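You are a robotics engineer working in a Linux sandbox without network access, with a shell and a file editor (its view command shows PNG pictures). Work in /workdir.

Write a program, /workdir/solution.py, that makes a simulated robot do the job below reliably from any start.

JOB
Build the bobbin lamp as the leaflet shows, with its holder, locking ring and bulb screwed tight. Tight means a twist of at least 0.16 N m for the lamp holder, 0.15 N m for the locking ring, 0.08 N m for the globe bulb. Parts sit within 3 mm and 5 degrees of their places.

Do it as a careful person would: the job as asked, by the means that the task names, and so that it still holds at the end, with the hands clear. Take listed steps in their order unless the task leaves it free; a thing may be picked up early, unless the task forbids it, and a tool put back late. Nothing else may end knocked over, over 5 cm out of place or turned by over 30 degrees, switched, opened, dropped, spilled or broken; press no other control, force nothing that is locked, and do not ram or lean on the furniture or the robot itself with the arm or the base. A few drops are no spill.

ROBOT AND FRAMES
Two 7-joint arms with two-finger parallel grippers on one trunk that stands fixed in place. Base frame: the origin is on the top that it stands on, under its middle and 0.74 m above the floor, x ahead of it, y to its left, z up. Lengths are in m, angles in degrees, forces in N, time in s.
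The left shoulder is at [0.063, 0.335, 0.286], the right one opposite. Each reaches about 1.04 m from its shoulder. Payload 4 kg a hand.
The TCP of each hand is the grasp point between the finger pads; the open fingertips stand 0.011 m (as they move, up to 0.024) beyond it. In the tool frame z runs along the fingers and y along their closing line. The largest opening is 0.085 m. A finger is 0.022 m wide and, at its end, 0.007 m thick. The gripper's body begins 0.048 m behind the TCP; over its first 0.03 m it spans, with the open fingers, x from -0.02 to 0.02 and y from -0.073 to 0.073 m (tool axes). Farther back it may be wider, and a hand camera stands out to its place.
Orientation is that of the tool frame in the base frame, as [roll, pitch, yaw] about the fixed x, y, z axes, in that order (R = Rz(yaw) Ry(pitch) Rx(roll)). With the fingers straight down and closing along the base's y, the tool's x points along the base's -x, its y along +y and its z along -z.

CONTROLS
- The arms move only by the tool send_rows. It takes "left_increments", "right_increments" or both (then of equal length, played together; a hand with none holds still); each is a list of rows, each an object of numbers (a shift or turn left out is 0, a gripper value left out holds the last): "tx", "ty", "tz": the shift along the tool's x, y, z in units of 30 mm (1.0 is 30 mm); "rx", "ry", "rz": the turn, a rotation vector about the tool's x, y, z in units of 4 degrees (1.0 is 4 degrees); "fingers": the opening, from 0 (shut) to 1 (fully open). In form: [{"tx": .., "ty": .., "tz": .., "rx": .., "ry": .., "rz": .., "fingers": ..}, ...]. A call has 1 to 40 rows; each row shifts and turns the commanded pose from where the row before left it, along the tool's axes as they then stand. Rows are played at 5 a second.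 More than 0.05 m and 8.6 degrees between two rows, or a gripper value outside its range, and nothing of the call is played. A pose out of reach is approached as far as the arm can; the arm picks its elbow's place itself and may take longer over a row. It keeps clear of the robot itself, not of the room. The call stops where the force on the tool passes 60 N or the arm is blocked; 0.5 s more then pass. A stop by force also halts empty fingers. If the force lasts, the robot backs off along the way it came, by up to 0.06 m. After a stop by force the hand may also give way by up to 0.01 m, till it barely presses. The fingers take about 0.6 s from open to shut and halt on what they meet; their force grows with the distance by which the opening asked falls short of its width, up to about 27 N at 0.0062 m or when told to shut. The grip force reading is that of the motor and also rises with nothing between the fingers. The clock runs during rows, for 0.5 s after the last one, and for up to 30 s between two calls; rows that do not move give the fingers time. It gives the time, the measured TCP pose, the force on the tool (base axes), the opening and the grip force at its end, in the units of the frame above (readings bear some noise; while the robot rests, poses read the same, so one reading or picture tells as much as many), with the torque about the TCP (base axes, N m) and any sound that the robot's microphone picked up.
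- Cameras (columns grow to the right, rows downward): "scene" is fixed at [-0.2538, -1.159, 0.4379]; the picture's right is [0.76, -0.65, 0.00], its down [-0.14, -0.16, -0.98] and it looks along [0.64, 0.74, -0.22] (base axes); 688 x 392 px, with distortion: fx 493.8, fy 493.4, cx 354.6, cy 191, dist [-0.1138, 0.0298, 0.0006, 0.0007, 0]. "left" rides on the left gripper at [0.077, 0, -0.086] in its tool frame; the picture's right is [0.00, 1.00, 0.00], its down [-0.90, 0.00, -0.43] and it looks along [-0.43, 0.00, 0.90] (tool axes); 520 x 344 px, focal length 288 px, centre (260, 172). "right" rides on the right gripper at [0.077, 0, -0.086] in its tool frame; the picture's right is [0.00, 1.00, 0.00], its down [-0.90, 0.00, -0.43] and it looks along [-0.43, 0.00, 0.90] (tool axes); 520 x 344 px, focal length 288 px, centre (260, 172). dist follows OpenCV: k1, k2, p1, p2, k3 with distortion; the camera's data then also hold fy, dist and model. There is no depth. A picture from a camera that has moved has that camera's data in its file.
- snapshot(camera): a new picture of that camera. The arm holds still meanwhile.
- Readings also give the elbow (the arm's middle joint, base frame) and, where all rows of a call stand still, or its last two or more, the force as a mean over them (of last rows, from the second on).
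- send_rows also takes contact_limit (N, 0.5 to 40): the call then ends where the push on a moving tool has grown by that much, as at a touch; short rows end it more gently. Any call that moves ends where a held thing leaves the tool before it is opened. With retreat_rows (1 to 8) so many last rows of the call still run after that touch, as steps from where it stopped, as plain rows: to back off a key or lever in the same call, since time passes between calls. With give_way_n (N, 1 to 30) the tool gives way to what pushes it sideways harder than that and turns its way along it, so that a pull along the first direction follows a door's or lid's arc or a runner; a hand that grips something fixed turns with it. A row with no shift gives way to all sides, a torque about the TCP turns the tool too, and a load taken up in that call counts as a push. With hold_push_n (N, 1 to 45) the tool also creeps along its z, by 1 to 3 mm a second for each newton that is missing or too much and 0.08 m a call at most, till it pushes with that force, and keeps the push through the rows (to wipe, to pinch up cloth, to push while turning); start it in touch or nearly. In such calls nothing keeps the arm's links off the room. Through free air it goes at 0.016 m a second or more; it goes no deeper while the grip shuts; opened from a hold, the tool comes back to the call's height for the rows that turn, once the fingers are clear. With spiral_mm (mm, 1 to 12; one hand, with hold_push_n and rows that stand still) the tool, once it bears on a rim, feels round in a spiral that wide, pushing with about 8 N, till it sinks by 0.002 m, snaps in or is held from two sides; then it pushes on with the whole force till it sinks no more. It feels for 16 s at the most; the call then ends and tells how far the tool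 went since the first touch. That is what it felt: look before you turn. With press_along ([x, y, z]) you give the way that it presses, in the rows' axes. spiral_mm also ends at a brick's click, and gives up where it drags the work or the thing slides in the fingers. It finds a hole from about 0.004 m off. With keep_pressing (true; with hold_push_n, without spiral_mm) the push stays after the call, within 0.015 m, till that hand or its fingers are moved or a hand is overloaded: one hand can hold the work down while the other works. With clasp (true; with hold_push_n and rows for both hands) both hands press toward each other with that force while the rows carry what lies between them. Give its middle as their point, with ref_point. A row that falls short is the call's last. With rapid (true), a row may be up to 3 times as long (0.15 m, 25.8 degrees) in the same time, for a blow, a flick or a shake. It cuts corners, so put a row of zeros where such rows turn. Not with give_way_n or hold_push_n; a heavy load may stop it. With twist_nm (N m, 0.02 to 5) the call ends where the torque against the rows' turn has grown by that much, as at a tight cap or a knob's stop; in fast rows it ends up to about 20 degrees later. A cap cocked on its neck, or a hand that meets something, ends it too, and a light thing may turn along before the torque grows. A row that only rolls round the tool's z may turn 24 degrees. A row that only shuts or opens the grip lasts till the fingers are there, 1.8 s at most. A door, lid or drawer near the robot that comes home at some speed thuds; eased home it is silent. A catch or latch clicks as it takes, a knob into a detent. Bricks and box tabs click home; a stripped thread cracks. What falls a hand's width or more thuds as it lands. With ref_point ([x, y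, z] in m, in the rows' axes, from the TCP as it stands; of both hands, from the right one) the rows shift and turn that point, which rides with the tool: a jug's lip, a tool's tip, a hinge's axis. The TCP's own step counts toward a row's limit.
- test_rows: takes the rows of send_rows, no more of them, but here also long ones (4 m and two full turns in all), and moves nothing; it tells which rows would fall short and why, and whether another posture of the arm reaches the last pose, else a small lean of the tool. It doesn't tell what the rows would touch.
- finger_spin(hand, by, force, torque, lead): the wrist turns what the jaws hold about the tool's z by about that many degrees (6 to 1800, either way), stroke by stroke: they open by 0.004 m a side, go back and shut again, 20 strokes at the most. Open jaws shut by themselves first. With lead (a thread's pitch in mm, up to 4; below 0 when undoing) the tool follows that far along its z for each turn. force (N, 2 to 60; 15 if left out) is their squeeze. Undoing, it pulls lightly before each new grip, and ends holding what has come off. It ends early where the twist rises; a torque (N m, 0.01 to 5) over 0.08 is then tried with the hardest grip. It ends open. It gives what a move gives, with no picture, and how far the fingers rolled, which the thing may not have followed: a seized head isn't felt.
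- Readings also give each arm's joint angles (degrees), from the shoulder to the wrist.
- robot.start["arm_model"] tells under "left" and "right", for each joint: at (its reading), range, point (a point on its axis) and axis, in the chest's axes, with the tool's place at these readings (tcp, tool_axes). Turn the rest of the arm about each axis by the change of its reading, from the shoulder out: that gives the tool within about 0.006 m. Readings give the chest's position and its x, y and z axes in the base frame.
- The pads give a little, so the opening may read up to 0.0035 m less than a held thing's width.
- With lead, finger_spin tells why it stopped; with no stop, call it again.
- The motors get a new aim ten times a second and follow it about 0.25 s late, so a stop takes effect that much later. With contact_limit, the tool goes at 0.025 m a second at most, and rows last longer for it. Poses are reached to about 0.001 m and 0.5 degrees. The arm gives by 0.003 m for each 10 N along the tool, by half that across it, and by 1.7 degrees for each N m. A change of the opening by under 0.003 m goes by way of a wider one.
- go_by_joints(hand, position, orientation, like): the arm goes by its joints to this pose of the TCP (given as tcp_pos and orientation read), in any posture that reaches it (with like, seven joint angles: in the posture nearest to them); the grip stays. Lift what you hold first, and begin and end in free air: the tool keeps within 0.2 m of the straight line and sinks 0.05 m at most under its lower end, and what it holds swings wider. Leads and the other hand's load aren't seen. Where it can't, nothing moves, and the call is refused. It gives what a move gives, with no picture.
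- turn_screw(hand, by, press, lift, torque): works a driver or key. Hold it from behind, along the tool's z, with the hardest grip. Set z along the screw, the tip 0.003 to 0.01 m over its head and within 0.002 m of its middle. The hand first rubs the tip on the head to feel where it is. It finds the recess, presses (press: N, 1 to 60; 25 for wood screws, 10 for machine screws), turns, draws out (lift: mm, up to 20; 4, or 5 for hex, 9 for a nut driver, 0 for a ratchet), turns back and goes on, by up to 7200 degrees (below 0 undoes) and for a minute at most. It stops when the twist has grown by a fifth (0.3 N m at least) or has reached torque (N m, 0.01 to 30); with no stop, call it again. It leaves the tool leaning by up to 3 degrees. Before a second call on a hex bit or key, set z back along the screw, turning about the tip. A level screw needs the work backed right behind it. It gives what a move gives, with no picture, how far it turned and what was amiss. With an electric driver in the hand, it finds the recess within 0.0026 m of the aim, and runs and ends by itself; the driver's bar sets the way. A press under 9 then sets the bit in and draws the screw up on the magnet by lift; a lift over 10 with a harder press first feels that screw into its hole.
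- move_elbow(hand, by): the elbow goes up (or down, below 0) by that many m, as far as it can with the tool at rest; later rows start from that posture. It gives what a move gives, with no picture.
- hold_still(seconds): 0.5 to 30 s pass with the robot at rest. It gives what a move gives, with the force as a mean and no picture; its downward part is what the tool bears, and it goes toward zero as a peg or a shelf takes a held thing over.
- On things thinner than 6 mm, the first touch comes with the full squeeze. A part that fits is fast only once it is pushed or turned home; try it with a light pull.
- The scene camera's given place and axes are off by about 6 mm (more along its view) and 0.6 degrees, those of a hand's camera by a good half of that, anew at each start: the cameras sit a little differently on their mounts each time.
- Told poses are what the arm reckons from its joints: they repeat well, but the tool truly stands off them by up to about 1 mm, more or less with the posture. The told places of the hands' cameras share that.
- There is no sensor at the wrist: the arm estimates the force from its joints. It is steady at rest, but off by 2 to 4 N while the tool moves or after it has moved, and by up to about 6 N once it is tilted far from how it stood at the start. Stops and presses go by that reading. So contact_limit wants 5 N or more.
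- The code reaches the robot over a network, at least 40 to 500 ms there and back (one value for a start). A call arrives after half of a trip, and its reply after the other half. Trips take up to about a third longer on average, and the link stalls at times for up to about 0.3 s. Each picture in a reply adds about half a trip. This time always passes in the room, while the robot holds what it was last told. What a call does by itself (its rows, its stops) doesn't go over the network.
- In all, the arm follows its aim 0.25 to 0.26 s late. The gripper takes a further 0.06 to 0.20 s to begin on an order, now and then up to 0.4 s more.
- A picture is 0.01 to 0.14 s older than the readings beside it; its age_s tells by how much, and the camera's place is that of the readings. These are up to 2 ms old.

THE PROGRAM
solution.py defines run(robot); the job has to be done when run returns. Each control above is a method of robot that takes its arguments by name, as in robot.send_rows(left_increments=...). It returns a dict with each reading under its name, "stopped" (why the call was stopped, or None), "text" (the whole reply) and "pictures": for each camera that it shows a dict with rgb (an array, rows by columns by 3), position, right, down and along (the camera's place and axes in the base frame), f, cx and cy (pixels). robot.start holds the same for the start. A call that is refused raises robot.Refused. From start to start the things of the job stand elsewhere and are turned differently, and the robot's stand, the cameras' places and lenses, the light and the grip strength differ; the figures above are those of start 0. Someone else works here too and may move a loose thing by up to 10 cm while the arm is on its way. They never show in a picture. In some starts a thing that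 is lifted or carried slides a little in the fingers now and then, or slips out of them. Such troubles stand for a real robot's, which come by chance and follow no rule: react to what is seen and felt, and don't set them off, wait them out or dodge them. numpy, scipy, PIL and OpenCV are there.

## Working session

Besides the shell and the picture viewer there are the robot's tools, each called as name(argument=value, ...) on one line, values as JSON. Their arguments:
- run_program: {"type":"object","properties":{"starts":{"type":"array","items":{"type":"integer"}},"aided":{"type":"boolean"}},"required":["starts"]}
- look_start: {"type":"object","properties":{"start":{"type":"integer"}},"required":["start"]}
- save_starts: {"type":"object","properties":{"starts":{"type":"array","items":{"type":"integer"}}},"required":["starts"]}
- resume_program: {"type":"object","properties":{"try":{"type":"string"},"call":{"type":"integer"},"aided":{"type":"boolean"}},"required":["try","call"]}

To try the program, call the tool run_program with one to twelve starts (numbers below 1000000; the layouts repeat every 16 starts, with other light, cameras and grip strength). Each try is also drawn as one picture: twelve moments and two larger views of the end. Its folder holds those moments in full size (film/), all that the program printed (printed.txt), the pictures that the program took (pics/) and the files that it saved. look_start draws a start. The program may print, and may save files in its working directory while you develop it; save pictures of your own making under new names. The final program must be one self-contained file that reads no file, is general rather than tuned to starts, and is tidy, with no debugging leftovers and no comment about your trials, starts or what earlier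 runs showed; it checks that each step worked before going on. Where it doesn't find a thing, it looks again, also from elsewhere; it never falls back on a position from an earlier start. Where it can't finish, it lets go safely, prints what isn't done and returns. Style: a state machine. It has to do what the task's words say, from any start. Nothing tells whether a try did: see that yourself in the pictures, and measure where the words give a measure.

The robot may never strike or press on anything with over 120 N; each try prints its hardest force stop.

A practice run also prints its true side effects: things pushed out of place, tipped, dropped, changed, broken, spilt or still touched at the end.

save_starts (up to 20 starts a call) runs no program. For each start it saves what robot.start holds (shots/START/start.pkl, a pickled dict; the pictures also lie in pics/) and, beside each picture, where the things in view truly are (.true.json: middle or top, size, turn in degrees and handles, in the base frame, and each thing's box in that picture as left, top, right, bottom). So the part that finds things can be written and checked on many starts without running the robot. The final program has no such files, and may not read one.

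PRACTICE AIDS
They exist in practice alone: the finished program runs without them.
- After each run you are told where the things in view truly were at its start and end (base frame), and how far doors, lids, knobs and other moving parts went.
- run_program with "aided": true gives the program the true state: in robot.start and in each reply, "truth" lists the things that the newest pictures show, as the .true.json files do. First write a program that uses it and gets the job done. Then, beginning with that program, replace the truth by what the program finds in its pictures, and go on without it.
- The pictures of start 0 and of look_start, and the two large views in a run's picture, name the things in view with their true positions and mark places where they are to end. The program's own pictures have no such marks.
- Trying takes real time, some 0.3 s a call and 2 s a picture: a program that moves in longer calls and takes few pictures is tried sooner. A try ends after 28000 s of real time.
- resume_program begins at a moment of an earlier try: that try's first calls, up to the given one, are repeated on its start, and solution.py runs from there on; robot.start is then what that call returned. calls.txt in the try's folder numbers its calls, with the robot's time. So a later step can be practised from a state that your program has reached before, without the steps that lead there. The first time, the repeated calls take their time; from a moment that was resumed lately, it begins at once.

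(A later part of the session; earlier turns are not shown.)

```bash
cd /workdir && cat dev/src/f_parts.py dev/src/c_view.py
```

```text
# ---------------------------------------------------------------- finding parts

@dataclass
class Part:
    """A part at a pose; the score tells how well a picture, taken from that range, bore this out."""
    kind: str
    pose: Pose
    score: float = 1.0
    range: float = 1.0

    @property
    def shape(self):
        return SHAPES[self.kind]

    @property
    def middle(self):
        return self.pose.of(self.shape.middle)

    def distance(self, other):
        return np.linalg.norm(self.middle - other.middle)

    def spacing(self, other):
        """The distance as seen from above."""
        return np.linalg.norm((self.middle - other.middle)[:2])

    def shown(self, view):
        """The share of it that is in the picture and not behind the fingers."""
        return view.shows(self.pose.of(self.shape.skin)).mean()

    def same(self, other):
        return other is not None and self.kind == other.kind and self.spacing(other) < self.shape.radius

    def outweighs(self, newer):
        """Whether this fit is worth more than a newer one from afar, which does not clearly show a move."""
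        moved = self.spacing(newer) > 0.005 and newer.score > 0.5 * self.score
        return not moved and newer.range > 0.3 and newer.score / newer.range < 0.75 * self.score / self.range


def rim_edges(view, pose, radius, z, side, tone, reach, through=()):
    """The edges of a circle with the tone inside it (side 1) or outside (-1), as far as the outlines let it through."""
    points, normals, _ = outline(view, pose.of(circle(radius, z)), 24 if radius < 0.01 else 48)
    bare = np.ones(len(points), bool)
    for polygon in through:
        bare &= within(polygon, view.project(points), -1)
    return [find_edges(view, points[bare], side * normals[bare], tone, reach)] if bare.any() else []


def part_edges(view, kind, pose, reach):
    """The edges of a part's outline, and those within it."""
    shape = SHAPES[kind]
    hulls = [outline(view, pose.of(piece), 48 if shape.radius < 0.05 else 120) for piece in shape.pieces]
    outer, inner = [], []
    for (points, normals, own), tone in zip(hulls, shape.tones):
        bare = np.ones(len(points), bool)
        for _, _, other in hulls:
            if other is not own:
                bare &= ~within(other, view.project(points), 1)
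        if tone and bare.any():
            outer.append(find_edges(view, points[bare], normals[bare], tone, reach))
    for radius, z, facing in shape.bores:
        if facing * pose.z @ unit(view.camera.place - pose.of([0, 0, z])) > 0.35:
            inner += rim_edges(view, pose, radius, z, 1, "dim", reach)
    if shape.window:
        top, bottom = (outline(view, pose.of(circle(shape.window, z)), 1)[2] for z in (shape.top, shape.bottom))
        for z, other in ((shape.top, bottom), (shape.bottom, top)):
            inner += rim_edges(view, pose, shape.window, z, -1, shape.tones[0], reach, [other])
        if kind == "shade":
            for radius, side in zip(HUB_RADII, (1, -1)):
                inner += rim_edges(view, pose, radius, HUB_TOP, side, "white", min(reach, 4), [top])
    return outer, inner


def fit_part(view, kind, pose, prior, reaches):
    """Moves a part's pose onto its edges in the view; prior(pose) gives what else should be near zero."""
    for reach in reaches:
        outer, inner = part_edges(view, kind, pose, reach)
        found = outer + inner

        def misses(step):
            shift = pose.nudged(step) * pose.inverse()
            return np.concatenate([edges.misses(view.project(shift.of(edges.points))) for edges in found])

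        if found:
            weights = np.concatenate([edges.weights for edges in found])
            pose = pose.nudged(robust_step(misses, weights, 6, 0.6 * reach,
                                           lambda step: np.r_[prior(pose.nudged(step)), step[:3] * 50, step[3:] * 3]))
    return pose


def support(view, group):
    """The share of the visible points that have an edge where it should be, and the share that is visible."""
    seen = np.concatenate([view.shows(edges.points) for edges in group] + [np.zeros(0, bool)])
    met = sum(edges.weights @ np.exp(-0.5 * edges.misses(view.project(edges.points)) ** 2) for edges in group)
    return met / max(1, seen.sum()), seen.mean() if seen.size else 0.0


def edge_support(view, kind, pose):
    """The support for a part's outline, the share of it that is visible, and the support for its hole, if seen."""
    outer, inner = part_edges(view, kind, pose, 2)
    holes = [support(view, [edges])[0] for edges in inner if view.shows(edges.points).sum() > 8]
    return *support(view, outer), max(holes, default=None)


def filling(view, kind, pose):
    """How well the colour within a part's outline fits it, from 0 to 1."""
    shape = SHAPES[kind]
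    body = np.zeros(view.free.shape, np.uint8)
    for piece, tone in zip(shape.pieces, shape.tones):
        if tone == shape.tones[0]:
            view.paint(body, pose.of(piece), 1)
    body = cv2.erode(body, np.ones((3, 3), np.uint8))
    for radius, z, facing in shape.bores or [(shape.window, shape.bottom, 1)]:
        if radius and facing * pose.z @ (view.camera.place - pose.place) > 0:
            view.paint(body, pose.of(circle(radius, z)), 0, 1)
    inside = (body > 0) & (view.free > 0)
    if not inside.any():
        return 0.0
    usual = {"shade": 0.5, "holder": 0.5, "bulb": 0.65, "cream": 0.65}.get(kind, 0.85)
    fill = min(1, view.tone(shape.tones[0])[inside].mean() / usual)
    return fill * max(0.2, 1 - 20 * np.mean(view.hsv[..., 2][inside] < 0.7)) if kind == "bulb" else fill


def rate(view, kind, pose):
    """How well a part at this pose explains the picture, from 0 to 1."""
    score, visible, hole = edge_support(view, kind, pose)
    holed = {"collar": 0.4, "ring": 0.4, "bulb": 0.8}.get(kind, 0.7) if hole is None else 0.35 + 0.65 * hole
    return score * holed * filling(view, kind, pose) * min(1, visible / (0.35 if kind == "shade" else 0.6))


def confirm(view, kind, pose):
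    """How well the edges alone bear out a part that is expected here and may be shaded or half hidden."""
    score, visible, hole = edge_support(view, kind, pose)
    score *= min(1, visible / 0.3)
    return score if hole is None else (score + hole) / 2


def upright_prior(place, sideways, height):
    """Holds a pose upright and, as firmly as the two spreads say, to a place."""
    return lambda pose: np.r_[(pose.place - place) / [sideways, sideways, height], pose.z[:2] / 0.002]


def leaning_prior(kind, height):
    """Holds a pose to a height and, for the bulb, to the tilt at which it lies on globe and cap."""
    stiffness = 1 / 0.02 if kind == "bulb" else 0.0
    return lambda pose: [(pose.place[2] - height) / 0.002, stiffness * (pose.z[2] - np.cos(np.radians(BULB_LYING)))]


def sits_at(view, kind, seat):
    """Whether the picture shows the part upright at this place."""
    pose = fit_part(view, kind, seat, upright_prior(seat.place, 0.002, 0.0005), (6, 4, 3, 2))
    outline_met = edge_support(view, kind, pose)[0]
    return np.linalg.norm(pose.place - seat.place) < 0.004 and outline_met > 0.45 and filling(view, kind, pose) > 0.2


def settle(view, bench, kind, pose, reaches):
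    """Fits a part that lies on the bench, starting from a rough pose; one that starts upright stays so."""
    upright = angle(pose.z, UP) < 1
    for reach in reaches:
        place = np.r_[pose.place[:2], bench.resting(kind, pose)]
        prior = upright_prior(place, 1.0, 0.0005) if upright else leaning_prior(kind, place[2])
        pose = fit_part(view, kind, pose, prior, [reach])
    axis = UP if upright else pose.z
    if axis[2] < 0 and kind not in ("holder", "bulb"):
        axis = -axis
    if not upright and angle(axis, UP) < (0.9 if kind == "shade" else 10):
        return settle(view, bench, kind, Pose(pose.place), reaches[-2:])
    pose = Pose(pose.place, swing(UP, axis))
    score = rate(view, kind, pose) * (1.0 if upright else 0.88)
    return Part(kind, pose, score, np.linalg.norm(pose.place - view.camera.place))


def on_ray(view, bench, kind, pixel, axis):
    """The pose of a part with this axis that rests on the bench and has its middle at this pixel."""
    axes = swing(UP, axis)
    middle = axes @ SHAPES[kind].middle
    height = 0.03
    for _ in range(3):
        pose = Pose(view.ground(pixel, height) - middle, axes)
        height = bench.resting(kind, pose) + middle[2]
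    return Pose(view.ground(pixel, height) - middle, axes)


def leans(kind):
    """The directions of a part's axis from which a fit starts where it does not stand upright."""
    tilt = {"holder": 90, "bulb": BULB_LYING, "shade": 6}.get(kind, 35)
    return [about_z(heading) @ about_y(tilt) @ UP for heading in range(0, 360, 120 if kind == "shade" else 45)]


def best_fit(view, bench, kind, pixel, radius):
    """The part at this pixel, upright or leaning, whichever fits better."""
    wide = int(np.clip(radius / 4, 3, 14))
    tried = []
    for axis in [UP] + leans(kind):
        tried.append(settle(view, bench, kind, on_ray(view, bench, kind, pixel, axis), (wide, wide, 3, 2)))
        if tried[0].score > 0.72:
            break
    return settle(view, bench, kind, max(tried, key=lambda part: part.score).pose, (3, 2, 2))


def sightings(view, bench, kind, clear):
    """Fits the part to each patch of its colour that has about its size."""
    shape = SHAPES[kind]
    tried = []
    for level in (0.5, 0.9):
        mask = np.uint8(view.tone(shape.tones[0]) * clear > level)
        if kind == "shade":
            mask = cv2.morphologyEx(mask, cv2.MORPH_CLOSE, np.ones((5, 5), np.uint8))
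        for patch in blobs(mask, 30):
            hull = cv2.convexHull(patch.astype(np.float32))
            pixel = np.array(cv2.minAreaRect(hull)[0])
            place = on_ray(view, bench, kind, pixel, UP).place
            radius = view.focal * shape.radius / max(0.03, view.camera.inverse().of(place)[2])
            new = all(np.linalg.norm(pixel - other) > 0.25 * radius for other in tried)
            if new and on_table(place) and 0.3 < cv2.contourArea(hull) / (np.pi * radius ** 2) < 3.2:
                tried.append(pixel)
                yield best_fit(view, bench, kind, pixel, radius)


def refit(view, bench, part):
    """A known part fitted anew from where it was."""
    wide = 14 if part.kind == "shade" else 6
    starts = [part.pose]
    if part.kind == "shade" and angle(part.pose.z, UP) < 1:
        starts.append(Pose(part.pose.place, about_y(3)))
    best = max((settle(view, bench, part.kind, start, (wide, wide, 4, 3, 2)) for start in starts),
               key=lambda fitted: fitted.score)
    if best.distance(part) < 0.003:
        best.score = max(best.score, min(part.score, confirm(view, part.kind, best.pose) ** 2))
    return best


# How a held part may have slid or turned between the pads.
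SLIDES = ([np.array([x, 0, z, 0, 0, 0]) for x, z, _ in np.vstack([circle(0.005, count=6), circle(0.011, count=12)])]
          + [np.array([0, 0, 0, 0, tilt, 0]) for tilt in (-0.35, 0.35)])


def fit_held(view, kind, guess):
    """A part in the fingers, fitted from a guess of its pose in the tool's frame."""
    shade = kind == "shade"
    spreads = (0.01, 0.002, 0.01, 0.1, 0.1, 0.1) if shade else (0.002, 0.0004, 0.001, 0.02, 0.04, 0.02)

    def prior(pose):
        held = view.hand.inverse() * pose
        return np.r_[held.place - guess.place, np.cross(guess.z, held.z)] / spreads

    pose = fit_part(view, kind, view.hand * guess, prior, (14, 14, 8, 5, 3, 2, 2) if shade else (8, 6, 4, 3, 2, 2))
    return Part(kind, view.hand.inverse() * pose, confirm(view, kind, pose))


def on_table(place):
    return 0.12 < place[0] < 1.15 and -0.42 < place[1] < 0.3


class Stock:
    """What is known of the parts that still lie about."""
    FAIR, FAINT = 0.3, 0.12

    def __init__(self, bench):
        self.bench, self.parts = bench, []

    def update(self, view, kinds, lamp):
        """Takes in a view. A part that it should show but does not is believed in less. Returns what it showed."""
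        clear = self.bench.clear_of_print(view)
        for part in lamp:
            view.paint(clear, part.pose.of(part.shape.skin), 0, 2)
        fresh = []
        for kind in sorted(kinds, key=lambda name: name != "shade"):
            known = [part for part in self.parts if part.kind == kind and part.shown(view) > 0.25]
            fresh += [refit(view, self.bench, part) for part in known]
            borne_out = [part for part in fresh if part.score > self.FAIR]
            for new in sightings(view, self.bench, kind, clear):
                rivals = filter(new.same, borne_out)
                if all(part.shown(view) > 0.95 and new.score > 1.15 * part.score for part in rivals):
                    fresh.append(new)
            for part in fresh if kind == "shade" else []:
                if part.score > self.FAIR:
                    view.paint(clear, part.pose.of(part.shape.skin), 0, 2)
        fresh = self.apart([part for part in fresh if part.score > self.FAIR and on_table(part.middle)])
        kept = []
        for part in self.parts:
            again = next(filter(part.same, fresh), None)
            if not again:
                hidden = view.sample(clear, view.project([part.middle]))[0] < 0.5 and part.kind != "shade"
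                kept.append(replace(part, score=part.score * (0.4 if part.shown(view) > 0.7 and not hidden else 1)))
            elif part.outweighs(again):
                fresh = [part if each is again else each for each in fresh]
        self.parts = self.apart([part for part in fresh + kept if part.score > self.FAINT])
        return [part for part in self.parts if any(map(part.same, fresh))]

    @staticmethod
    def apart(parts):
        """Of parts that would take up the same room, the best one."""
        kept = []
        for part in sorted(parts, key=lambda each: -each.score):
            if all(part.spacing(other) > 0.9 * max(part.shape.radius, other.shape.radius) for other in kept):
                kept.append(part)
        return kept

    def likeliest(self, kind, count):
        return [part for part in self.parts if part.kind == kind][:count]

    def forget(self, part):
        self.parts = [other for other in self.parts if not other.same(part)]


# ---------------------------------------------------------------- seeing

# Each tone is a range of hue (degrees), of saturation and of brightness (the board's green channel is 1),
# and the width over which it fades out with brightness.
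TONES = {
    "blue": ((190, 245), (0.22, 2), (0.1, 9), 0.2),
    "red": ((-20, 8), (0.42, 2), (0.25, 9), 0.2),
    "green": ((110, 160), (0.24, 2), (0.1, 9), 0.2),
    "pink": ((-45, 5), (0.11, 0.48), (0.55, 9), 0.2),
    "cream": (None, (-1, 0.21), (1.08, 9), 0.3),
    "brass": ((33, 65), (0.53, 2), (0.3, 9), 0.2),
    "orange": ((22, 43), (0.53, 2), (0.3, 9), 0.2),
    "white": (None, (-1, 0.15), (1.08, 9), 0.3),
    "pale": (None, (-1, 0.23), (0.72, 9), 0.2),
    "black": (None, (-1, 2), (-9, 0.62), 0.45),
    "dark": (None, (-1, 2), (-9, 0.4), 0.65),
    "dim": (None, (-1, 2), (-9, 0.7), 1.4),
    "walnut": ((0, 28), (0.2, 0.62), (-1, 0.88), 0.2),
    "beech": ((30, 56), (0.18, 0.5), (0.65, 9), 0.2),
}
IN_SHADOW = 0.48  # how well a pale grey passes for white
BOARD_COLOUR = np.array([1.12, 1.0, 0.78])


def between(values, limits, softness):
    return np.clip(np.minimum(values - limits[0], limits[1] - values) / softness + 0.5, 0, 1)


def told_pose(picture):
    axes = np.column_stack([picture["right"], picture["down"], picture["along"]])
    return Pose(np.array(picture["position"], float), Rotation.from_matrix(axes).as_matrix())


class View:
    """A picture of the hand's camera, with the camera's pose."""

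    def __init__(self, picture, hand, opening):
        self.camera = self.told = told_pose(picture)
        self.hand, self.opening = hand, opening
        self.focal, self.middle = picture["f"], np.array([picture["cx"], picture["cy"]]) - 0.5
        self.raw = cv2.GaussianBlur(np.asarray(picture["rgb"], np.float32), (0, 0), 0.7)
        self.size = np.array(self.raw.shape[1::-1])
        self.rgb, self.hsv, self.tones, self.free = None, None, {}, None

    def balance(self, gains):
        """Takes out the colour cast with these gains and sets the exposure by the board. Returns the gains as used."""
        rgb = self.raw * np.float32(gains)
        hue, saturation, brightness = cv2.split(cv2.cvtColor(rgb, cv2.COLOR_RGB2HSV))
        wood = (abs(hue - 39) < 14) & (abs(saturation - 0.3) < 0.13) & (brightness > 0.8 * np.median(brightness))
        exposure = np.mean(BOARD_COLOUR / np.median(rgb[wood], axis=0)) if wood.mean() > 0.06 else 1.0
        self.rgb = rgb * np.float32(exposure)
        self.hsv, self.tones = cv2.cvtColor(self.rgb, cv2.COLOR_RGB2HSV), {}
        return gains * exposure

    def tone(self, name):
        """How well each pixel fits a tone, from 0 to 1."""
        if name not in self.tones:
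            hue, saturation, brightness, fade = TONES[name]
            fit = between(self.hsv[..., 1], saturation, 0.08) * between(self.hsv[..., 2], brightness, fade)
            if name == "black":
                fit *= between(self.hsv[..., 1] * self.hsv[..., 2], (-1, 0.15), 0.06)
            if name in ("white", "cream"):
                fit = np.maximum(fit, IN_SHADOW * self.tone("pale"))
            if hue:
                fit *= between((self.hsv[..., 0] + 70) % 360 - 70, hue, 8)
            self.tones[name] = fit
        return self.tones[name]

    def mounted(self, mount):
        return self.told * Pose(mount[:3], turn(mount[3:]))

    def remount(self, mount, margin):
        """Corrects the camera's pose and masks the fingers, with a margin in pixels."""
        self.camera = self.mounted(mount)
        self.free = np.ones(self.raw.shape[:2], np.float32)
        for half, corners in finger_blocks(self.opening):
            block = [(x, y, z) for x in (-half, half) for y, z in corners]
            self.paint(self.free, self.hand.of(block), 0, margin)

    def paint(self, image, points, value, margin=0):
        """Fills the convex outline of these points."""
        hull = cv2.convexHull(np.clip(self.project(points), -4000, 4000).round().astype(np.int32))
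        cv2.fillConvexPoly(image, hull, value)
        if margin:
            cv2.polylines(image, [hull], True, value, 2 * margin)

    def project(self, points, camera=None):
        camera = camera or self.camera
        local = (np.asarray(points) - camera.place) @ camera.axes
        return self.middle + self.focal * local[..., :2] / np.maximum(local[..., 2:], 0.01)

    def ground(self, pixels, height):
        """Where the rays of these pixels meet a level plane."""
        flat = (np.asarray(pixels, float) - self.middle) / self.focal
        rays = np.concatenate([flat, np.ones_like(flat[..., :1])], -1) @ self.camera.axes.T
        return self.camera.place + rays * (height - self.camera.place[2]) / np.minimum(rays[..., 2:], -0.02)

    def sample(self, image, pixels):
        pixels = np.asarray(pixels, np.float32)
        if pixels.ndim == 2:
            return self.sample(image, pixels[:, None])[:, 0]
        return cv2.remap(image, pixels[..., 0], pixels[..., 1], cv2.INTER_LINEAR)

    def shows(self, points):
        """Which of these points are in the picture and not behind the fingers."""
        pixels = self.project(points)
        inside = np.all((pixels > 4) & (pixels < self.size - 5), axis=1)
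        return inside & (self.sample(self.free, pixels) > 0.99)


@dataclass
class Edges:
    """Points on a model's edges, each with its outward normal in the picture and the edge found along it."""
    points: np.ndarray
    normals: np.ndarray
    found: np.ndarray
    weights: np.ndarray

    def misses(self, pixels):
        return np.sum((pixels - self.found) * self.normals, axis=1)


def outline(view, points, count):
    """Evenly spread points on the outline of a convex body, their normals in the picture, and that outline."""
    pixels = view.project(points).astype(np.float32)
    ring = cv2.convexHull(pixels, returnPoints=False)[:, 0]
    sides = pixels[np.roll(ring, -1)] - pixels[ring]
    lengths = np.linalg.norm(sides, axis=1) + 1e-9
    ends = np.cumsum(lengths)
    along = (np.arange(count) + 0.5) * ends[-1] / count
    side = np.searchsorted(ends, along)
    share = ((ends[side] - along) / lengths[side])[:, None]
    spread = share * points[ring[side]] + (1 - share) * points[np.roll(ring, -1)[side]]
    return spread, sides[side, ::-1] * [1, -1] / lengths[side, None], pixels[ring]


def within(polygon, pixels, margin):
    """Which pixels lie inside a convex outline, or less than the margin outside it."""
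    sides = np.roll(polygon, -1, axis=0) - polygon
    normals = sides[:, ::-1] * [1, -1] / (np.linalg.norm(sides, axis=1, keepdims=True) + 1e-9)
    return np.max(pixels @ normals.T - np.sum(polygon * normals, axis=1), axis=1) < margin


def find_edges(view, points, normals, tone, reach):
    """Looks along each normal for a step in colour, above all one where the tone ends."""
    inner = view.tone("dark" if tone == "black" else tone)
    pixels = view.project(points)
    steps = np.arange(-reach - 2, reach + 2.1, 0.5)
    lines = pixels[:, None] + steps[:, None] * normals[:, None]
    colours, likeness = view.sample(view.rgb, lines), view.sample(inner, lines)
    slope = np.linalg.norm(colours[:, 5:-3] - colours[:, 3:-5], axis=2)
    slope /= np.sqrt(np.clip((colours[:, 8:] + colours[:, :-8]).mean(axis=2) / 1.6, 0.15, 1))
    strength = slope * (0.15 + np.clip(likeness[:, :-8] - likeness[:, 8:], -0.14, 1))
    steps = steps[4:-4]
    best = 1 + np.argmax((strength * np.exp(-0.5 * (steps / reach) ** 2))[:, 1:-1], axis=1)
    before, peak, after = (strength[np.arange(len(best)), best + k] for k in (-1, 0, 1))
    offset = steps[best] + np.clip(0.25 * (after - before) / np.maximum(2 * peak - before - after, 1e-6), -0.5, 0.5)
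    contrast = slope[np.arange(len(best)), best]
    weights = np.maximum(np.minimum(peak / 0.05, 1), np.clip(contrast / 0.1 - 0.25, 0, 0.6)) * view.shows(points)
    return Edges(points, normals, pixels + offset[:, None] * normals, weights)


def robust_step(misses, weights, size, slack, prior):
    """The step that brings misses(step) (pixels) and prior(step) nearest to zero, heedless of outliers."""
    probes = np.eye(size) * 1e-5
    start, held = misses(np.zeros(size)), prior(np.zeros(size))
    slopes = np.column_stack([misses(probe) - start for probe in probes]) / 1e-5
    pulls = np.column_stack([prior(probe) - held for probe in probes]) / 1e-5
    step = np.zeros(size)
    for _ in range(5):
        trust = weights / (1 + ((start + slopes @ step) / slack) ** 2) ** 2
        weighted = slopes.T * trust
        step = -np.linalg.solve(weighted @ slopes + pulls.T @ pulls, weighted @ start + pulls.T @ held)
    return step
```

```bash
cd /workdir && cat dev/src/h_plan.py dev/debug.py dev/inject.py dev/vw.py dev/odd.py dev/ed.py dev/mkres.py; ls; ls runs 2>/dev/null | tail
```

```text
# ---------------------------------------------------------------- keeping clear

def box_points(low, high, spacing):
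    """Points all over the faces of a box."""
    ticks = [np.linspace(a, b, int((b - a) / spacing) + 2) for a, b in zip(low, high)]
    grid = np.stack(np.meshgrid(*ticks), -1).reshape(-1, 3)
    return grid[np.any(np.isclose(grid, low) | np.isclose(grid, high), axis=1)]


HAND_BODY = np.vstack([box_points((-0.02, -0.04, -0.078), (0.02, 0.04, -0.047), 0.007),
                       box_points((0.04, -0.025, -0.125), (0.11, 0.025, -0.075), 0.008),
                       box_points((0.0, -0.05, -0.2), (0.085, 0.05, -0.15), 0.012)]
                      + [circle(radius, -0.078, 32) for radius in (0.027, 0.036)]
                      + [circle(0.047, z, 32) for z in np.arange(-0.078, -0.36, -0.01)])
FOREARM_GIRTH = np.array([[0, y, z] for y, z in ((-1, 0), (-0.7, -0.7), (0, -1), (0.7, -0.7), (1, 0))]) * 0.05


@lru_cache(maxsize=None)
def hand_points(millimetres):
    """Points all over the hand at an opening, in the tool's frame."""
    points = [HAND_BODY]
    for half, corners in finger_blocks(millimetres * MM):
        spacing = half / 2.5
        rim = np.vstack([np.linspace(a, b, int(np.linalg.norm(b - a) / spacing) + 1, endpoint=False)
                         for a, b in zip(corners, np.roll(corners, -1, axis=0))])
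        points += [np.column_stack([np.full(len(rim), x), rim]) for x in np.linspace(-half, half, 6)]
    return np.vstack(points)


def arm_points(pose, opening, load=None):
    """Points all over the forearm, the hand and the part that it holds, in the base frame."""
    joints, elbow, wrist = posture(pose)
    forearm = np.linspace(1.15 * elbow - 0.15 * wrist, wrist, 40)[:, None] + FOREARM_GIRTH @ about_z(joints[0]).T
    points = [forearm.reshape(-1, 3), pose.of(hand_points(round(opening / MM)))]
    if load:
        points += [(pose * load.pose).of(load.shape.skin * [share, share, 1]) for share in (1, 0.7, 0.4)]
    return np.vstack(points)


class Space:
    """Bench, loose parts and lamp, all widened by a margin. The room under the lamp's shade counts as free."""

    def __init__(self, bench, loose, lamp, margin):
        self.floor, self.canopy, self.eaves = Relief(bench.obstacles(margin).heights), Relief(), np.inf
        for part in loose + [part for part in lamp if part.kind != "shade"]:
            for piece in part.shape.pieces:
                self.floor.add(part.pose.of(piece), margin)
        for shade in (part for part in lamp if part.kind == "shade"):
            rim = shade.pose.of(circle(shade.shape.radius, shade.shape.top))
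            self.canopy.add(shade.pose.of(circle(shade.shape.radius, HUB_TOP)))
            for stretch in zip(rim, np.roll(rim, 1, axis=0)):
                self.canopy.add(np.array(stretch), margin + 0.007)
            self.eaves = shade.pose.place[2] + shade.shape.bottom - margin - 0.007

    def gap(self, points, open_sky=False):
        """How far these points are above what is under them; with open_sky, the shade reaches down to the table."""
        roofed = open_sky | (points[:, 2] > self.eaves)
        return np.min(points[:, 2] - np.maximum(self.floor.at(points), self.canopy.at(points) * roofed))


class Room:
    """The space as it is now, with the margins for close work, for comfort and for travel."""

    def __init__(self, bench, loose, lamp, shunned):
        self.tight, self.roomy, self.wide = (Space(bench, loose, lamp, margin) for margin in (0.0015, 0.006, 0.02))
        self.shunned = shunned

    def effort(self, pose):
        """The strain of a pose, and more for each time that a pose like it has led to nothing."""
        near = [other for other in self.shunned if np.linalg.norm((pose.place - other.place)[:2]) < 0.05]
        return strain(pose) + 2 * sum(turn_between(pose, other) < 25 for other in near)

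    def admits(self, pose, opening, load=None):
        """Whether the hand can stand here, and get here from straight above."""
        return strain(pose) < np.inf and self.roomy.gap(arm_points(pose, opening, load), open_sky=True) > 0.005


def azimuth(place):
    return np.degrees(np.arctan2(place[1] - SHOULDER[1], place[0] - SHOULDER[0]))


def bearing(pose):
    """A pose as six numbers that blend well: its place, its lean, and its heading as seen from the shoulder."""
    lean = swing(-UP, pose.z)
    across = lean.T @ pose.axes[:, 1]
    heading = np.degrees(np.arctan2(-across[0], across[1]))
    return np.r_[pose.place, Rotation.from_matrix(lean).as_rotvec()[:2], wrap(heading - azimuth(pose.place) - 180)]


def reachable(numbers):
    """The pose for these six numbers, leant away from the shoulder or toward it as far as the arm needs."""
    place, outward = numbers[:3], about_z(azimuth(numbers))
    axes = turn(np.r_[numbers[3:5], 0]) @ facing(numbers[5] + azimuth(place) + 180)
    for lean in sorted(range(-50, 51, 2), key=abs):
        pose = Pose(place.copy(), outward @ about_y(lean) @ outward.T @ axes)
        if strain(pose) < np.inf:
            return pose
    return Pose(place.copy(), axes)


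def arch(heights):
    """The lowest curve without a dip that passes over these heights."""
    heights = heights.copy()
    for first in range(len(heights) - 2):
        slopes = (heights[first + 1:] - heights[first]) / np.arange(1, len(heights) - first)
        heights[first + 1] = heights[first] + slopes.max()
    return heights


def route(start, goal, room, opening, load):
    """Poses that take the hand and its load up, over everything in the way, and down to the goal."""
    ends = bearing(start), bearing(goal)
    change = ends[1] - ends[0]
    degrees = max(np.degrees(np.linalg.norm(change[3:5])), abs(change[5]))
    stations = np.linspace(*ends, int(max(np.linalg.norm(change[:3]) / 0.025, degrees / 5)) + 2)
    for _ in range(4):
        lifts = [max(0, 0.022 - room.wide.gap(arm_points(reachable(station), opening, load), open_sky=True))
                 for station in stations]
        stations[:, 2] = arch(np.minimum(stations[:, 2] + lifts, 0.45))
    return [reachable(station) for station in stations] + [goal]


def vantage(point, distance, room, opening, headings=range(0, 360, 30), slopes=(90, 75, 60, 45)):
    """The easiest pose from which the camera sees a point a little above the picture's middle, or None."""
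    choices = []
    for heading, slope in product(headings, slopes):
        axes = facing(heading, 72 - slope)
        sight = about_z(heading) @ about_y(slope) @ [1, 0, 0]
        pose = Pose(point - distance * sight - axes @ CAMERA_AT, axes)
        choices.append((room.effort(pose) + (90 - slope) / 40, pose))
    return next((pose for _, pose in sorted(choices, key=lambda choice: choice[0]) if room.admits(pose, opening)), None)


# ---------------------------------------------------------------- grasping and placing

@dataclass
class Grip:
    """Where a part is held."""
    width: float
    depths: tuple            # how far behind the fingertips, the best first
    height: float = 0.0      # along the part's axis
    room: float = 1.0        # how far below that height the fingers may reach
    sides: tuple = (0.0,)    # how far from the part's axis
    play: float = 0.012      # how much wider the fingers open

    @property
    def opening(self):
        return self.width + self.play


GRIPS = {kind: [Grip(2 * SHAPES[kind].radius, (0.0065, 0.004))] for kind in ("blue", "cream", "red", "green", "pink")}
GRIPS.update(spacer=[Grip(0.028, (0.005, 0.0025, 0.0005))], collar=[Grip(0.022, (0.004, 0.002, 0.0005))],
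             ring=[Grip(0.042, (0.0035, 0.002, 0.0005))], bulb=[Grip(0.045, (0.009, 0.006))],
             holder=[Grip(0.028, (0.009, 0.005), height=0.016, room=0.011),
                     Grip(0.038, (0.007, 0.005), height=-0.0045)],
             shade=[Grip(0.005, (0.016,), height=0.0505, sides=(-0.084, 0.084), play=0.03)])


@dataclass(eq=False)
class Hold:
    """A part in the fingers: its pose in the tool's frame, and the grip."""
    part: Part
    grip: Grip


def holds(kind, liked):
    """The ways to hold a part, each with a cost; 'liked' is the best tilt of the fingers to its axis."""
    most = 120 if kind in ("holder", "bulb") else 70
    for rank, grip in enumerate(GRIPS[kind]):
        for tilt, depth, shift, side in product(range(-most, most + 1, 10), grip.depths, (0, 0.003, 0.006), grip.sides):
            slant = np.radians(abs(tilt))
            lowest = max(depth * np.cos(slant), -SHAPES[kind].radius * np.cos(slant)) + (0.011 - shift) * np.sin(slant)
            if (tilt or not shift) and lowest < grip.room:
                axes = facing(0, tilt).T
                point = np.array([np.sign(tilt) * shift, side, fingertip(grip.width) - depth])
                cost = rank + abs(tilt - liked) / 12 + grip.depths.index(depth) ** 2 + shift / 0.006
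                yield Hold(Part(kind, Pose(point - grip.height * axes[:, 2], axes)), grip), cost


@dataclass
class Grasp:
    """A hold, and the hand's poses from where it takes it up to where it can travel."""
    hold: Hold
    lane: list


def lane_to(hand, hold, room):
    """A free way down to a grasp, straight or slanting, and its cost; None where there is none."""
    grip = hold.grip
    if room.tight.gap(arm_points(hand, grip.width)) < 0.0008:
        return None
    lifted = hand.shifted(0.012 * UP)
    for way, length, cost in ((UP, 0.1, 0), (-hand.z, 0.1, 0.3), (unit(-hand.z * [1, 1, 0.4]), 0.12, 1)):
        lane = [hand, lifted, lifted.shifted(0.025 * way), lifted.shifted(length * way)]
        if room.admits(lane[-1], grip.opening, hold.part):
            passed = lane[:-1] + [lifted.shifted(share * length * way) for share in (0.12, 0.45, 0.7)]
            points = np.vstack([arm_points(pose, grip.opening) for pose in passed])
            carried = np.vstack([arm_points(pose, grip.width, hold.part) for pose in passed[2:]])
            if min(room.tight.gap(points), room.tight.gap(carried) + 0.01 * (way is UP)) > 0.0008:
                return lane, cost + strain(lane[-1]) / 4 + 2 * (room.roomy.gap(points) < 0)
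    return None


def plan_grasp(part, room, liked, later, present, most_turn):
    """The best free grasp of a part, or None. later(hold) is the cost that a hold brings on afterwards."""
    choices = []
    turned = [part.pose * Pose(np.zeros(3), about_z(heading)) for heading in range(0, 360, 10)]
    for hold, cost in holds(part.kind, liked):
        back = hold.part.pose.inverse()
        for hand in (pose * back for pose in turned):
            if hand.z[2] < -0.4 and turn_between(present, hand) < most_turn:
                choices.append((cost + room.effort(hand) + turn_between(present, hand) / 150, hand, hold))
    best, least, afterwards = None, np.inf, {}
    for cost, hand, hold in sorted(choices, key=lambda choice: choice[0]):
        if cost >= least:
            break
        free = cost + afterwards.get(hold, 0) < least and lane_to(hand, hold, room)
        if free:
            if hold not in afterwards:
                afterwards[hold] = later(hold)
            if cost + free[1] + afterwards[hold] < least:
                best, least = Grasp(hold, free[0]), cost + free[1] + afterwards[hold]
    return best


def shortfall(hand, grip, room):
    """How much higher than this the hand has to stay, shut or opened."""
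    points = np.vstack([arm_points(hand, width) for width in (grip.width, grip.opening)])
    return max(0.0, 0.001 - room.tight.gap(points))


@dataclass
class Placing:
    """The hand's axes for setting a part down, and how awkward that is."""
    axes: np.ndarray
    cost: float


def plan_placing(hold, goal, top, room, most_drop):
    """The best way to lower a held part from the height 'top' to a pose, turned any way about the vertical, or None."""
    best = None
    for heading in range(0, 360, 15):
        hand = Pose(goal.place, about_z(heading) @ goal.axes) * hold.part.pose.inverse()
        cost = strain(hand.shifted((top - goal.place[2]) * UP))
        if cost < (best.cost if best else np.inf):
            drop = shortfall(hand, hold.grip, room)
            cost += room.effort(hand.shifted(drop * UP)) + max(0, drop - 0.045) / 0.012 + max(0, drop - 0.07) / 0.003
            if drop <= most_drop and cost < (best.cost if best else np.inf):
                best = Placing(hand.axes, cost)
    return best


# ======== debug wrapper (never part of the final program)
import pickle as _pk, time as _time, traceback as _tb
_LOG = open("log.txt", "w", buffering=1)
_NAME = {0.052: 'blue', 0.048: 'cream', 0.044: 'red', 0.041: 'green', 0.037: 'pink'}
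_D = dict(clock=0.0, truth=None, n=0, views=[], state='', job=None, last=None)
def _kind(t):
    n = t['name']
    if 'bobbin' in n: return _NAME.get(t['size'][0], n)
    return {'brass spacer': 'spacer', 'neck collar': 'collar', 'leaf shade': 'shade', 'lamp holder': 'holder', 'locking ring': 'ring', 'globe bulb': 'bulb', 'lamp plinth': 'plinth'}.get(n, n)
def _say(*a): print('%5.0f' % _D['clock'], *a, file=_LOG)
def _v(x, k=1e3, d=1): return '(' + ','.join('%.*f' % (d, k * y) for y in x) + ')'
def _true(kind, place):
    ts = [t for t in _D['truth'] or [] if _kind(t) == kind]
    return min(ts, key=lambda t: np.linalg.norm(np.array(t['centre']) - place), default=None)
def _err(kind, pose):
    c = pose.of([0, 0, -0.015 if kind == 'bulb' else 0]); t = _true(kind, c)
    return '' if t is None else 'err%s tilt %.0f/%d' % (_v(c - t['centre']), angle(pose.z, UP), t['tilt'])
class _Robot:
    def __init__(s, r): s.r = r; s.start = r.start; s.Refused = r.Refused
    def __getattr__(s, name):
        def call(**k):
            try: o = getattr(s.r, name)(**k)
            except s.r.Refused as e:
                _say('   REFUSED', name, str(e)[:200]); raise
            _D['n'] += 1; _D['clock'] = o.get('clock', _D['clock'])
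            if name == 'snapshot': _D['truth'] = o.get('truth'); _D['pic'] = o['pictures']['right']
            else:
                _D['last'] = o
                ex = [l for l in o['text'].split('\n') if not l.startswith(('left_', 'right_', 'chest', 'clock', 'stops so', 'right joints allow', 'left joints allow'))]
                ex = ' '.join(ex).replace('stopped: None', '').replace(' (right hand)', '').replace('the force on the tool changed by as much as was asked', 'TOUCH').strip(); ex = re.sub('; the commanded pose.*', '', ex)
                if o.get('stopped') or 'reach' in ex or 'heard' in ex or name != 'send_rows' or 'spiral_mm' in k or 'left_increments' in k:
                    _say('   #%d %s' % (_D['n'], name), _v(o['right_tcp_pos']), 'F', _v(o['right_contact_force'], 1), 'w%.1f' % (o['right_gripper_width'] * 1e3), 'q', _v(o['right_joint angles'], 1, 0), ex[:330], o['left_elbow'] if 'left_increments' in k else '')
            return o
        return call
def _wrap(cls, name, after, before=None):
    f = getattr(cls, name)
    def g(self, *a, **k):
        if before: before(self)
        r = f(self, *a, **k); after(self, r, *a); return r
    setattr(cls, name, g)
def _enter(st):
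    def b(j):
        _D['state'] = st; _D['job'] = j
        _say('%s %s #%d' % (st.upper(), j.step.kind if j.todo else '', _D['n']), 'q3=%.0f' % j.arm.joints[2] if abs(j.arm.joints[2]) > 8 else '')
    return b
for _s in State:
    if _s is not State.END: _wrap(Job, _s.name.lower(), lambda *a: None, _enter(_s.name.lower()))
def _look(j, v):
    _D['views'].append(dict(n=_D['n'], state=_D['state'], pic=_D['pic'], hand=(v.hand.place, v.hand.axes), opening=v.opening, mount=j.mount, gains=j.gains, truth=_D['truth'],
        kind=j.step.kind if j.todo else None, load=j.load and (j.load.kind, j.load.pose.place, j.load.pose.axes), target=j.target and (j.target.kind, j.target.pose.place, j.target.pose.axes),
        lamp=[(p.kind, p.pose.place) for p in j.lamp], bench=j.bench and (j.bench.board.place, j.bench.board.axes, j.bench.plinth.place, j.bench.plinth.axes, j.bench.leaflet)))
_wrap(Job, 'look', _look)
_wrap(Job, 'failed', lambda j, r, w: None, None)
_f = Job.failed
def _failed(j, w): _say('  !! FAILED', w); _f(j, w)
Job.failed = _failed
_wrap(Job, 'survey', lambda j, r: _say('   mount', _v(j.mount), 'plinth', _v(j.bench.plinth.place), ' '.join('%s:%.2f' % (p.kind[:3], p.score) for p in j.stock.parts)))
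_wrap(Job, 'target_stayed', lambda j, r, l: _say('   #%d seen' % _D['n'], r, _v(j.target.pose.place, 1e3, 0), 's%.2f' % j.target.score, _err(j.target.kind, j.target.pose)))
def _plan(j, g, *a):
    if g is None: _say('   NO PLAN')
    elif j.plan is None or turn_between(j.plan.lane[0], g.lane[0]) > 5 or np.linalg.norm(j.plan.hold.part.pose.place - g.hold.part.pose.place) > 1e-4:
        h = g.hold.part.pose
        _say('   plan a%.0f roll%.0f held%s way%s' % (-np.degrees(np.arctan2(h.z[0], -h.z[2])), bearing(g.lane[0])[5], _v(h.place), _v(unit(g.lane[-1].place - g.lane[1].place), 1)))
_wrap(Job, 'plan_to_take', _plan)
_wrap(Job, 'fit_load', lambda j, r, v: _say('   #%d load' % _D['n'], r, 's%.2f' % j.load.score, _v(j.load.pose.place), 'a%.0f' % -np.degrees(np.arctan2(j.load.pose.z[0], -j.load.pose.z[2])), _err(j.load.kind, v.hand * j.load.pose), 'w%.1f' % (v.opening * 1e3)))
def _post(j, r, v):
    t = _true('plinth' if j.step.post == 'rod' else 'holder', j.post.pose.place)
    _say('   post', _v(j.post.pose.place[:2]), 'err' + _v(j.post.pose.place[:2] - t['centre'][:2]) if t else '')
_wrap(Job, 'fit_post', _post)
_wrap(Arm, 'shut', lambda a, r: _say('   shut w%.1f' % (a.opening * 1e3), 'off', _v(a.pose.place - _D['job'].plan.lane[0].place)))
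_wrap(Job, 'bring', lambda j, r, *h: _say('   #%d bring' % _D['n'], _v(j.held.place - j.on_post(h[-1])), 'to %.1f' % (h[-1] * 1e3), 'F', _v(_D['last']['right_contact_force'], 1)))
_s0 = sits_at
def sits_at(view, kind, seat):
    pose = fit_part(view, kind, seat, upright_prior(seat.place, 0.002, 0.0005), (6, 4, 3, 2)); r = _s0(view, kind, seat)
    _say('   #%d sits' % _D['n'], r, _v(pose.place - seat.place), 'o%.2f v%.2f' % edge_support(view, kind, pose)[:2], 'f%.2f' % filling(view, kind, pose))
    return r
_wrap(Job, 'let_go', lambda *a: None, lambda j: _say('   open at', _v(j.held.place - j.on_post(0)), 'F', _v(_D['last']['right_contact_force'], 1)))
def run(robot):
    t0 = _time.time()
    try:
        Job(_Robot(robot)).run()
    except Exception:
        _say(_tb.format_exc()); print(_tb.format_exc()[-600:])
    _say('real %.0f s, cpu %.0f s' % (_time.time() - t0, _time.process_time()))
    _pk.dump(_D['views'], open('views.pkl', 'wb'))

# ======== fault injection (never part of the final program)
import random as _rnd
_INJ = dict(rng=None, plan={})
_send0 = Arm.send
def _send(arm, rows, aim, **options):
    j = _D['job']
    if j and arm is j.arm and arm.holding and len(rows) >= 4:
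        idx = len(STEPS) - len(j.todo); mode = _INJ['plan'].get(idx); rng = _INJ['rng']
        if mode == _D['state']:
            del _INJ['plan'][idx]
            k = len(rows) - 3 if mode == 'grasp' else min(len(rows) - 3, rng.randint(3, 6))
            rows = [dict(r) for r in rows[:k + 2]]
            rows[k]['fingers'] = min(1, (arm.opening + 0.008) / 0.085)
            o = arm.robot.send_rows(right_increments=rows)
            _say('  INJECT drop in', mode, _v(o['right_tcp_pos']))
            _send0(arm, [{'fingers': 0.0}], None)
            return False
        if mode == 'slide' and _D['state'] == 'grasp':
            del _INJ['plan'][idx]
            a, d = rng.uniform(0, 6.28), rng.uniform(0.004, 0.008)
            j.load = replace(j.load, pose=j.load.pose.shifted(d * np.array([np.cos(a), 0, np.sin(a)])))
            _say('  INJECT slide', _v(d * np.array([np.cos(a), 0, np.sin(a)])))
    return _send0(arm, rows, aim, **options)
Arm.send = _send
_run0 = run
def run(robot):
    rng = _INJ['rng'] = _rnd.Random(int(np.asarray(robot.start['pictures']['right']['rgb']).sum()))
    for idx, p in enumerate([.25, .3] * 4 + [.25, .6, .4, .35, .5, .45]):
        if rng.random() < p: _INJ['plan'][idx] = 'grasp' if rng.random() < 0.3 else 'carry'
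        elif rng.random() < (0.9 if idx > 9 else 0.25): _INJ['plan'][idx] = 'slide'
    _say('plan', _INJ['plan'])
    _run0(robot)
from tl import *
import pickle
def load(run):
    return pickle.load(open(glob.glob('/workdir/runs/%s*/views.pkl'%run.replace(':','_start'))[0],'rb'))
def view(e,es=None):
    v=View(e['pic'],Pose(*e['hand']),e['opening']);v.balance(e['gains'] if e['gains'] is not None else next(x['gains'] for x in es if x['gains'] is not None))
    v.remount(e['mount'] if e['bench'] or not es else es[-1]['mount'],3);return v
def bench(e):
    b=e['bench'];return Bench(Pose(b[0],b[1]),Pose(b[2],b[3]),b[4])
def job(e):
    J=Job.__new__(Job);J.bench=bench(e);J.lamp=[Part(k,Pose(p)) for k,p in e['lamp']];J.todo=STEPS[len(J.lamp)-1:]
    J.load=e['load'] and Part(e['load'][0],Pose(*e['load'][1:]));J.target=e['target'] and Part(e['target'][0],Pose(*e['target'][1:]));return J
def draw(im,v,kind,pose,sc,found=True):
    o,i=part_edges(v,kind,pose,2)
    for ed in o+i:
        ok=v.shows(ed.points);dots(im,v.project(ed.points)[ok],(255,0,255),sc,1)
        if found:dots(im,ed.found[ed.weights>.3],(0,255,0),sc,.8)
    return 'o%.2f v%.2f i%s'%(*support(v,o),','.join('%.2f'%support(v,[x])[0] for x in i))
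def crop(im,px,sc,w,txt):
    cr=cv2.getRectSubPix(im,(w,w),tuple(np.clip(px*sc,w/2,np.array(im.shape[1::-1])-w/2)))
    for k,l in enumerate(txt.split('\n')):cv2.putText(cr,l,(2,13+14*k),0,.45,(0,0,0),3);cv2.putText(cr,l,(2,13+14*k),0,.45,(255,255,255),1)
    return cr
if __name__=='__main__':
    ims=[];sc=float(os.environ.get('SC',2.5)) if (os:=__import__('os')) else 0;W=int(os.environ.get('W',400))
    for arg in sys.argv[1:]:
        run,ns=arg.split('/');es=load(run)
        for e in es:
            if str(e['n']) not in ns.split(',') and e['state'] not in ns.split(','):continue
            v=view(e,es);im=show(v,sc);J=job(e);txt='%s #%d %s %s\n'%(run,e['n'],e['state'],e['kind']);px=v.middle
            if J.load:
                J.fit_load(v);P=v.hand*J.load.pose;txt+=draw(im,v,J.load.kind,P,sc)+' s%.2f\n'%confirm(v,J.load.kind,P)
                J.fit_post(v);txt+=draw(im,v,J.post.kind,J.post.pose,sc);px=(v.project(P.place)+v.project(J.post.pose.place))/2
            elif e['state']=='check':
                P=Pose(J.on_post(J.step.seat));txt+=draw(im,v,J.step.kind,P,sc);px=v.project(P.place)
            elif J.target:
                t=refit(v,J.bench,J.target);txt+=draw(im,v,t.kind,t.pose,sc)+' s%.2f'%t.score;px=v.project(t.pose.place)
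            ims.append(crop(im,px,sc,W,txt) if W else crop(im,px,sc,1,'') if 0 else im)
    mont(ims[:20],int(os.environ.get('N',5)),1)
# anomalies per run
import sys,re,glob
for f in sorted(sum([glob.glob('/workdir/runs/%s*/log.txt'%a.replace(':','_start')) for a in sys.argv[1:]],[])):
    o=[];kind='';st='';rolled=[];sp=0;mins=1;minl=1;last=None;worst=0
    for l in open(f):
        m=re.match(r' *\d+ ([A-Z_]+) (\w*) #(\d+)',l)
        if m:
            prev=st;st,kind,n=m.groups()
            if st in('SEARCH','SET_DOWN','RECOVER','GIVE_UP') or (st=='APPROACH' and prev!='CHOOSE') or (st=='CARRY' and prev!='GRASP'): o.append('%s<%s:%s#%s'%(st.lower(),prev.lower(),kind[:3],n))
        if 'FAILED' in l: o.append('!'+l.split('FAILED')[1].strip())
        if 'heard' in l: o.append(re.search(r'heard: \w+',l).group(0)+':'+kind[:3])
        if 'out of reach' in l and 'move_elbow' not in l: o.append('reach:'+kind[:3])
        if 'REFUSED' in l or 'Traceback' in l or 'sits False' in l or 'load False' in l: o.append(l.strip()[:50])
        if 'rolled' in l: rolled.append(re.search(r'rolled: (\S+?)\.',l).group(1))
        if 'first touch' in l: sp+=1
        if 'sits True' in l: mins=min(mins,float(re.search(r' o([\d.]+)',l).group(1)))
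        if 'load True' in l: minl=min(minl,float(re.search(r' s([\d.]+)',l).group(1)))
    print(f.split('/')[-2].split('start')[1],'roll',','.join(rolled),'spirals',sp,'minsit',mins,'minload',minl,'|',' '.join(o))
def sub(name, old, new, count=1):
    import glob
    p=glob.glob('/workdir/dev/src/%s*.py'%name)[0]; s=open(p).read()
    assert s.count(old)>=1, 'not found: '+old[:60]
    assert count!=1 or s.count(old)==1, 'many: '+old[:60]
    open(p,'w').write(s.replace(old,new))
def between(name, first, after, new):
    import glob
    p=glob.glob('/workdir/dev/src/%s*.py'%name)[0]; s=open(p).read()
    i=s.index(first); j=s.index(after,i+1) if after else len(s)
    open(p,'w').write(s[:i]+new+s[j:])
# builds a solution.py that restores the Job from a view of an earlier run:  mkres.py 022:25 232 body.py
import sys,os,subprocess
os.chdir('/workdir/dev')
from vw import *
es=load(sys.argv[1]);e=next(x for x in es if x['n']==int(sys.argv[2]))
first=next(x for x in es if x['bench']);S=Stock(bench(first))
for x in es:
    if x['n']>e['n']: break
    if x['state']=='grasp' and x['target']: S.parts=[p for p in S.parts if np.linalg.norm(p.pose.place-x['target'][1])>.01]
    if x['state'] in ('survey','search') or (x['state']=='approach' and x['n']>e['n']-30):
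        lamp=[Part(k,Pose(p)) for k,p in (x['lamp'] or first['lamp'])]
        S.update(view(x,[first]),Counter(s.kind for s in STEPS[len(e['lamp'])-1:]),lamp)
m=Pose(*e['hand']).inverse()*told_pose(e['pic'])
L=lambda v: v.tolist() if isinstance(v,np.ndarray) else [L(x) for x in v] if isinstance(v,(list,tuple)) else float(v) if isinstance(v,np.floating) else v
st={k:L(e[k]) for k in ('mount','gains','load','target','lamp','bench')};st['m']=L([m.place,m.axes]);st['stock']=[L([p.kind,p.pose.place,p.pose.axes,p.score,p.range]) for p in S.parts]
open('/tmp/extra.py','w').write('''

_ST=%r
def restore(robot):
    A=np.array;s=_ST;R=_Robot(robot)
    J=Job.__new__(Job);J.robot=R;a=J.arm=Arm.__new__(Arm);a.robot,a.side=R,"right";a.read(robot.start);a.mount=Pose(A(s['m'][0]),A(s['m'][1]))
    b=s['bench'];J.bench=Bench(Pose(A(b[0]),A(b[1])),Pose(A(b[2]),A(b[3])),None if b[4] is None else A(b[4]));J.stock=Stock(J.bench)
    J.stock.parts=[Part(k,Pose(A(p),A(x)),sc,r) for k,p,x,sc,r in s['stock']]
    J.mount,J.gains=A(s['mount']),A(s['gains']);J.lamp=[Part(k,Pose(A(p))) for k,p in s['lamp']];J.todo=STEPS[len(J.lamp)-1:]
    J.load,J.target=[s[k] and Part(s[k][0],Pose(A(s[k][1]),A(s[k][2]))) for k in ('load','target')]
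    a.holding=bool(J.load);J.plan=J.load and Grasp(Hold(J.load,GRIPS[J.load.kind][0]),[a.aim]*4)
    J.tries=J.states=0;J.tight=False;J.trouble=None;J.shunned=[];_D['job']=J;_D['last']=robot.start
    return J
def run(robot):
    t0=_time.time()
    try: body(restore(robot))
    except Exception: print(_tb.format_exc()[-900:])
    print('real %%.0f s, clock %%.0f'%%(_time.time()-t0,_D['clock']));_pk.dump(_D['views'],open('views.pkl','wb'))
'''%st+open(sys.argv[3]).read())
subprocess.run('sh /workdir/dev/dbg.sh /tmp/extra.py',shell=True)
dev
pics
runs
shots
solution.py
start0
038_start2014
038_start2015
038_start2016
038_start2017
038_start2018
038_start2019
038_start2020
038_start2021
038_start2022
038_start2023
```

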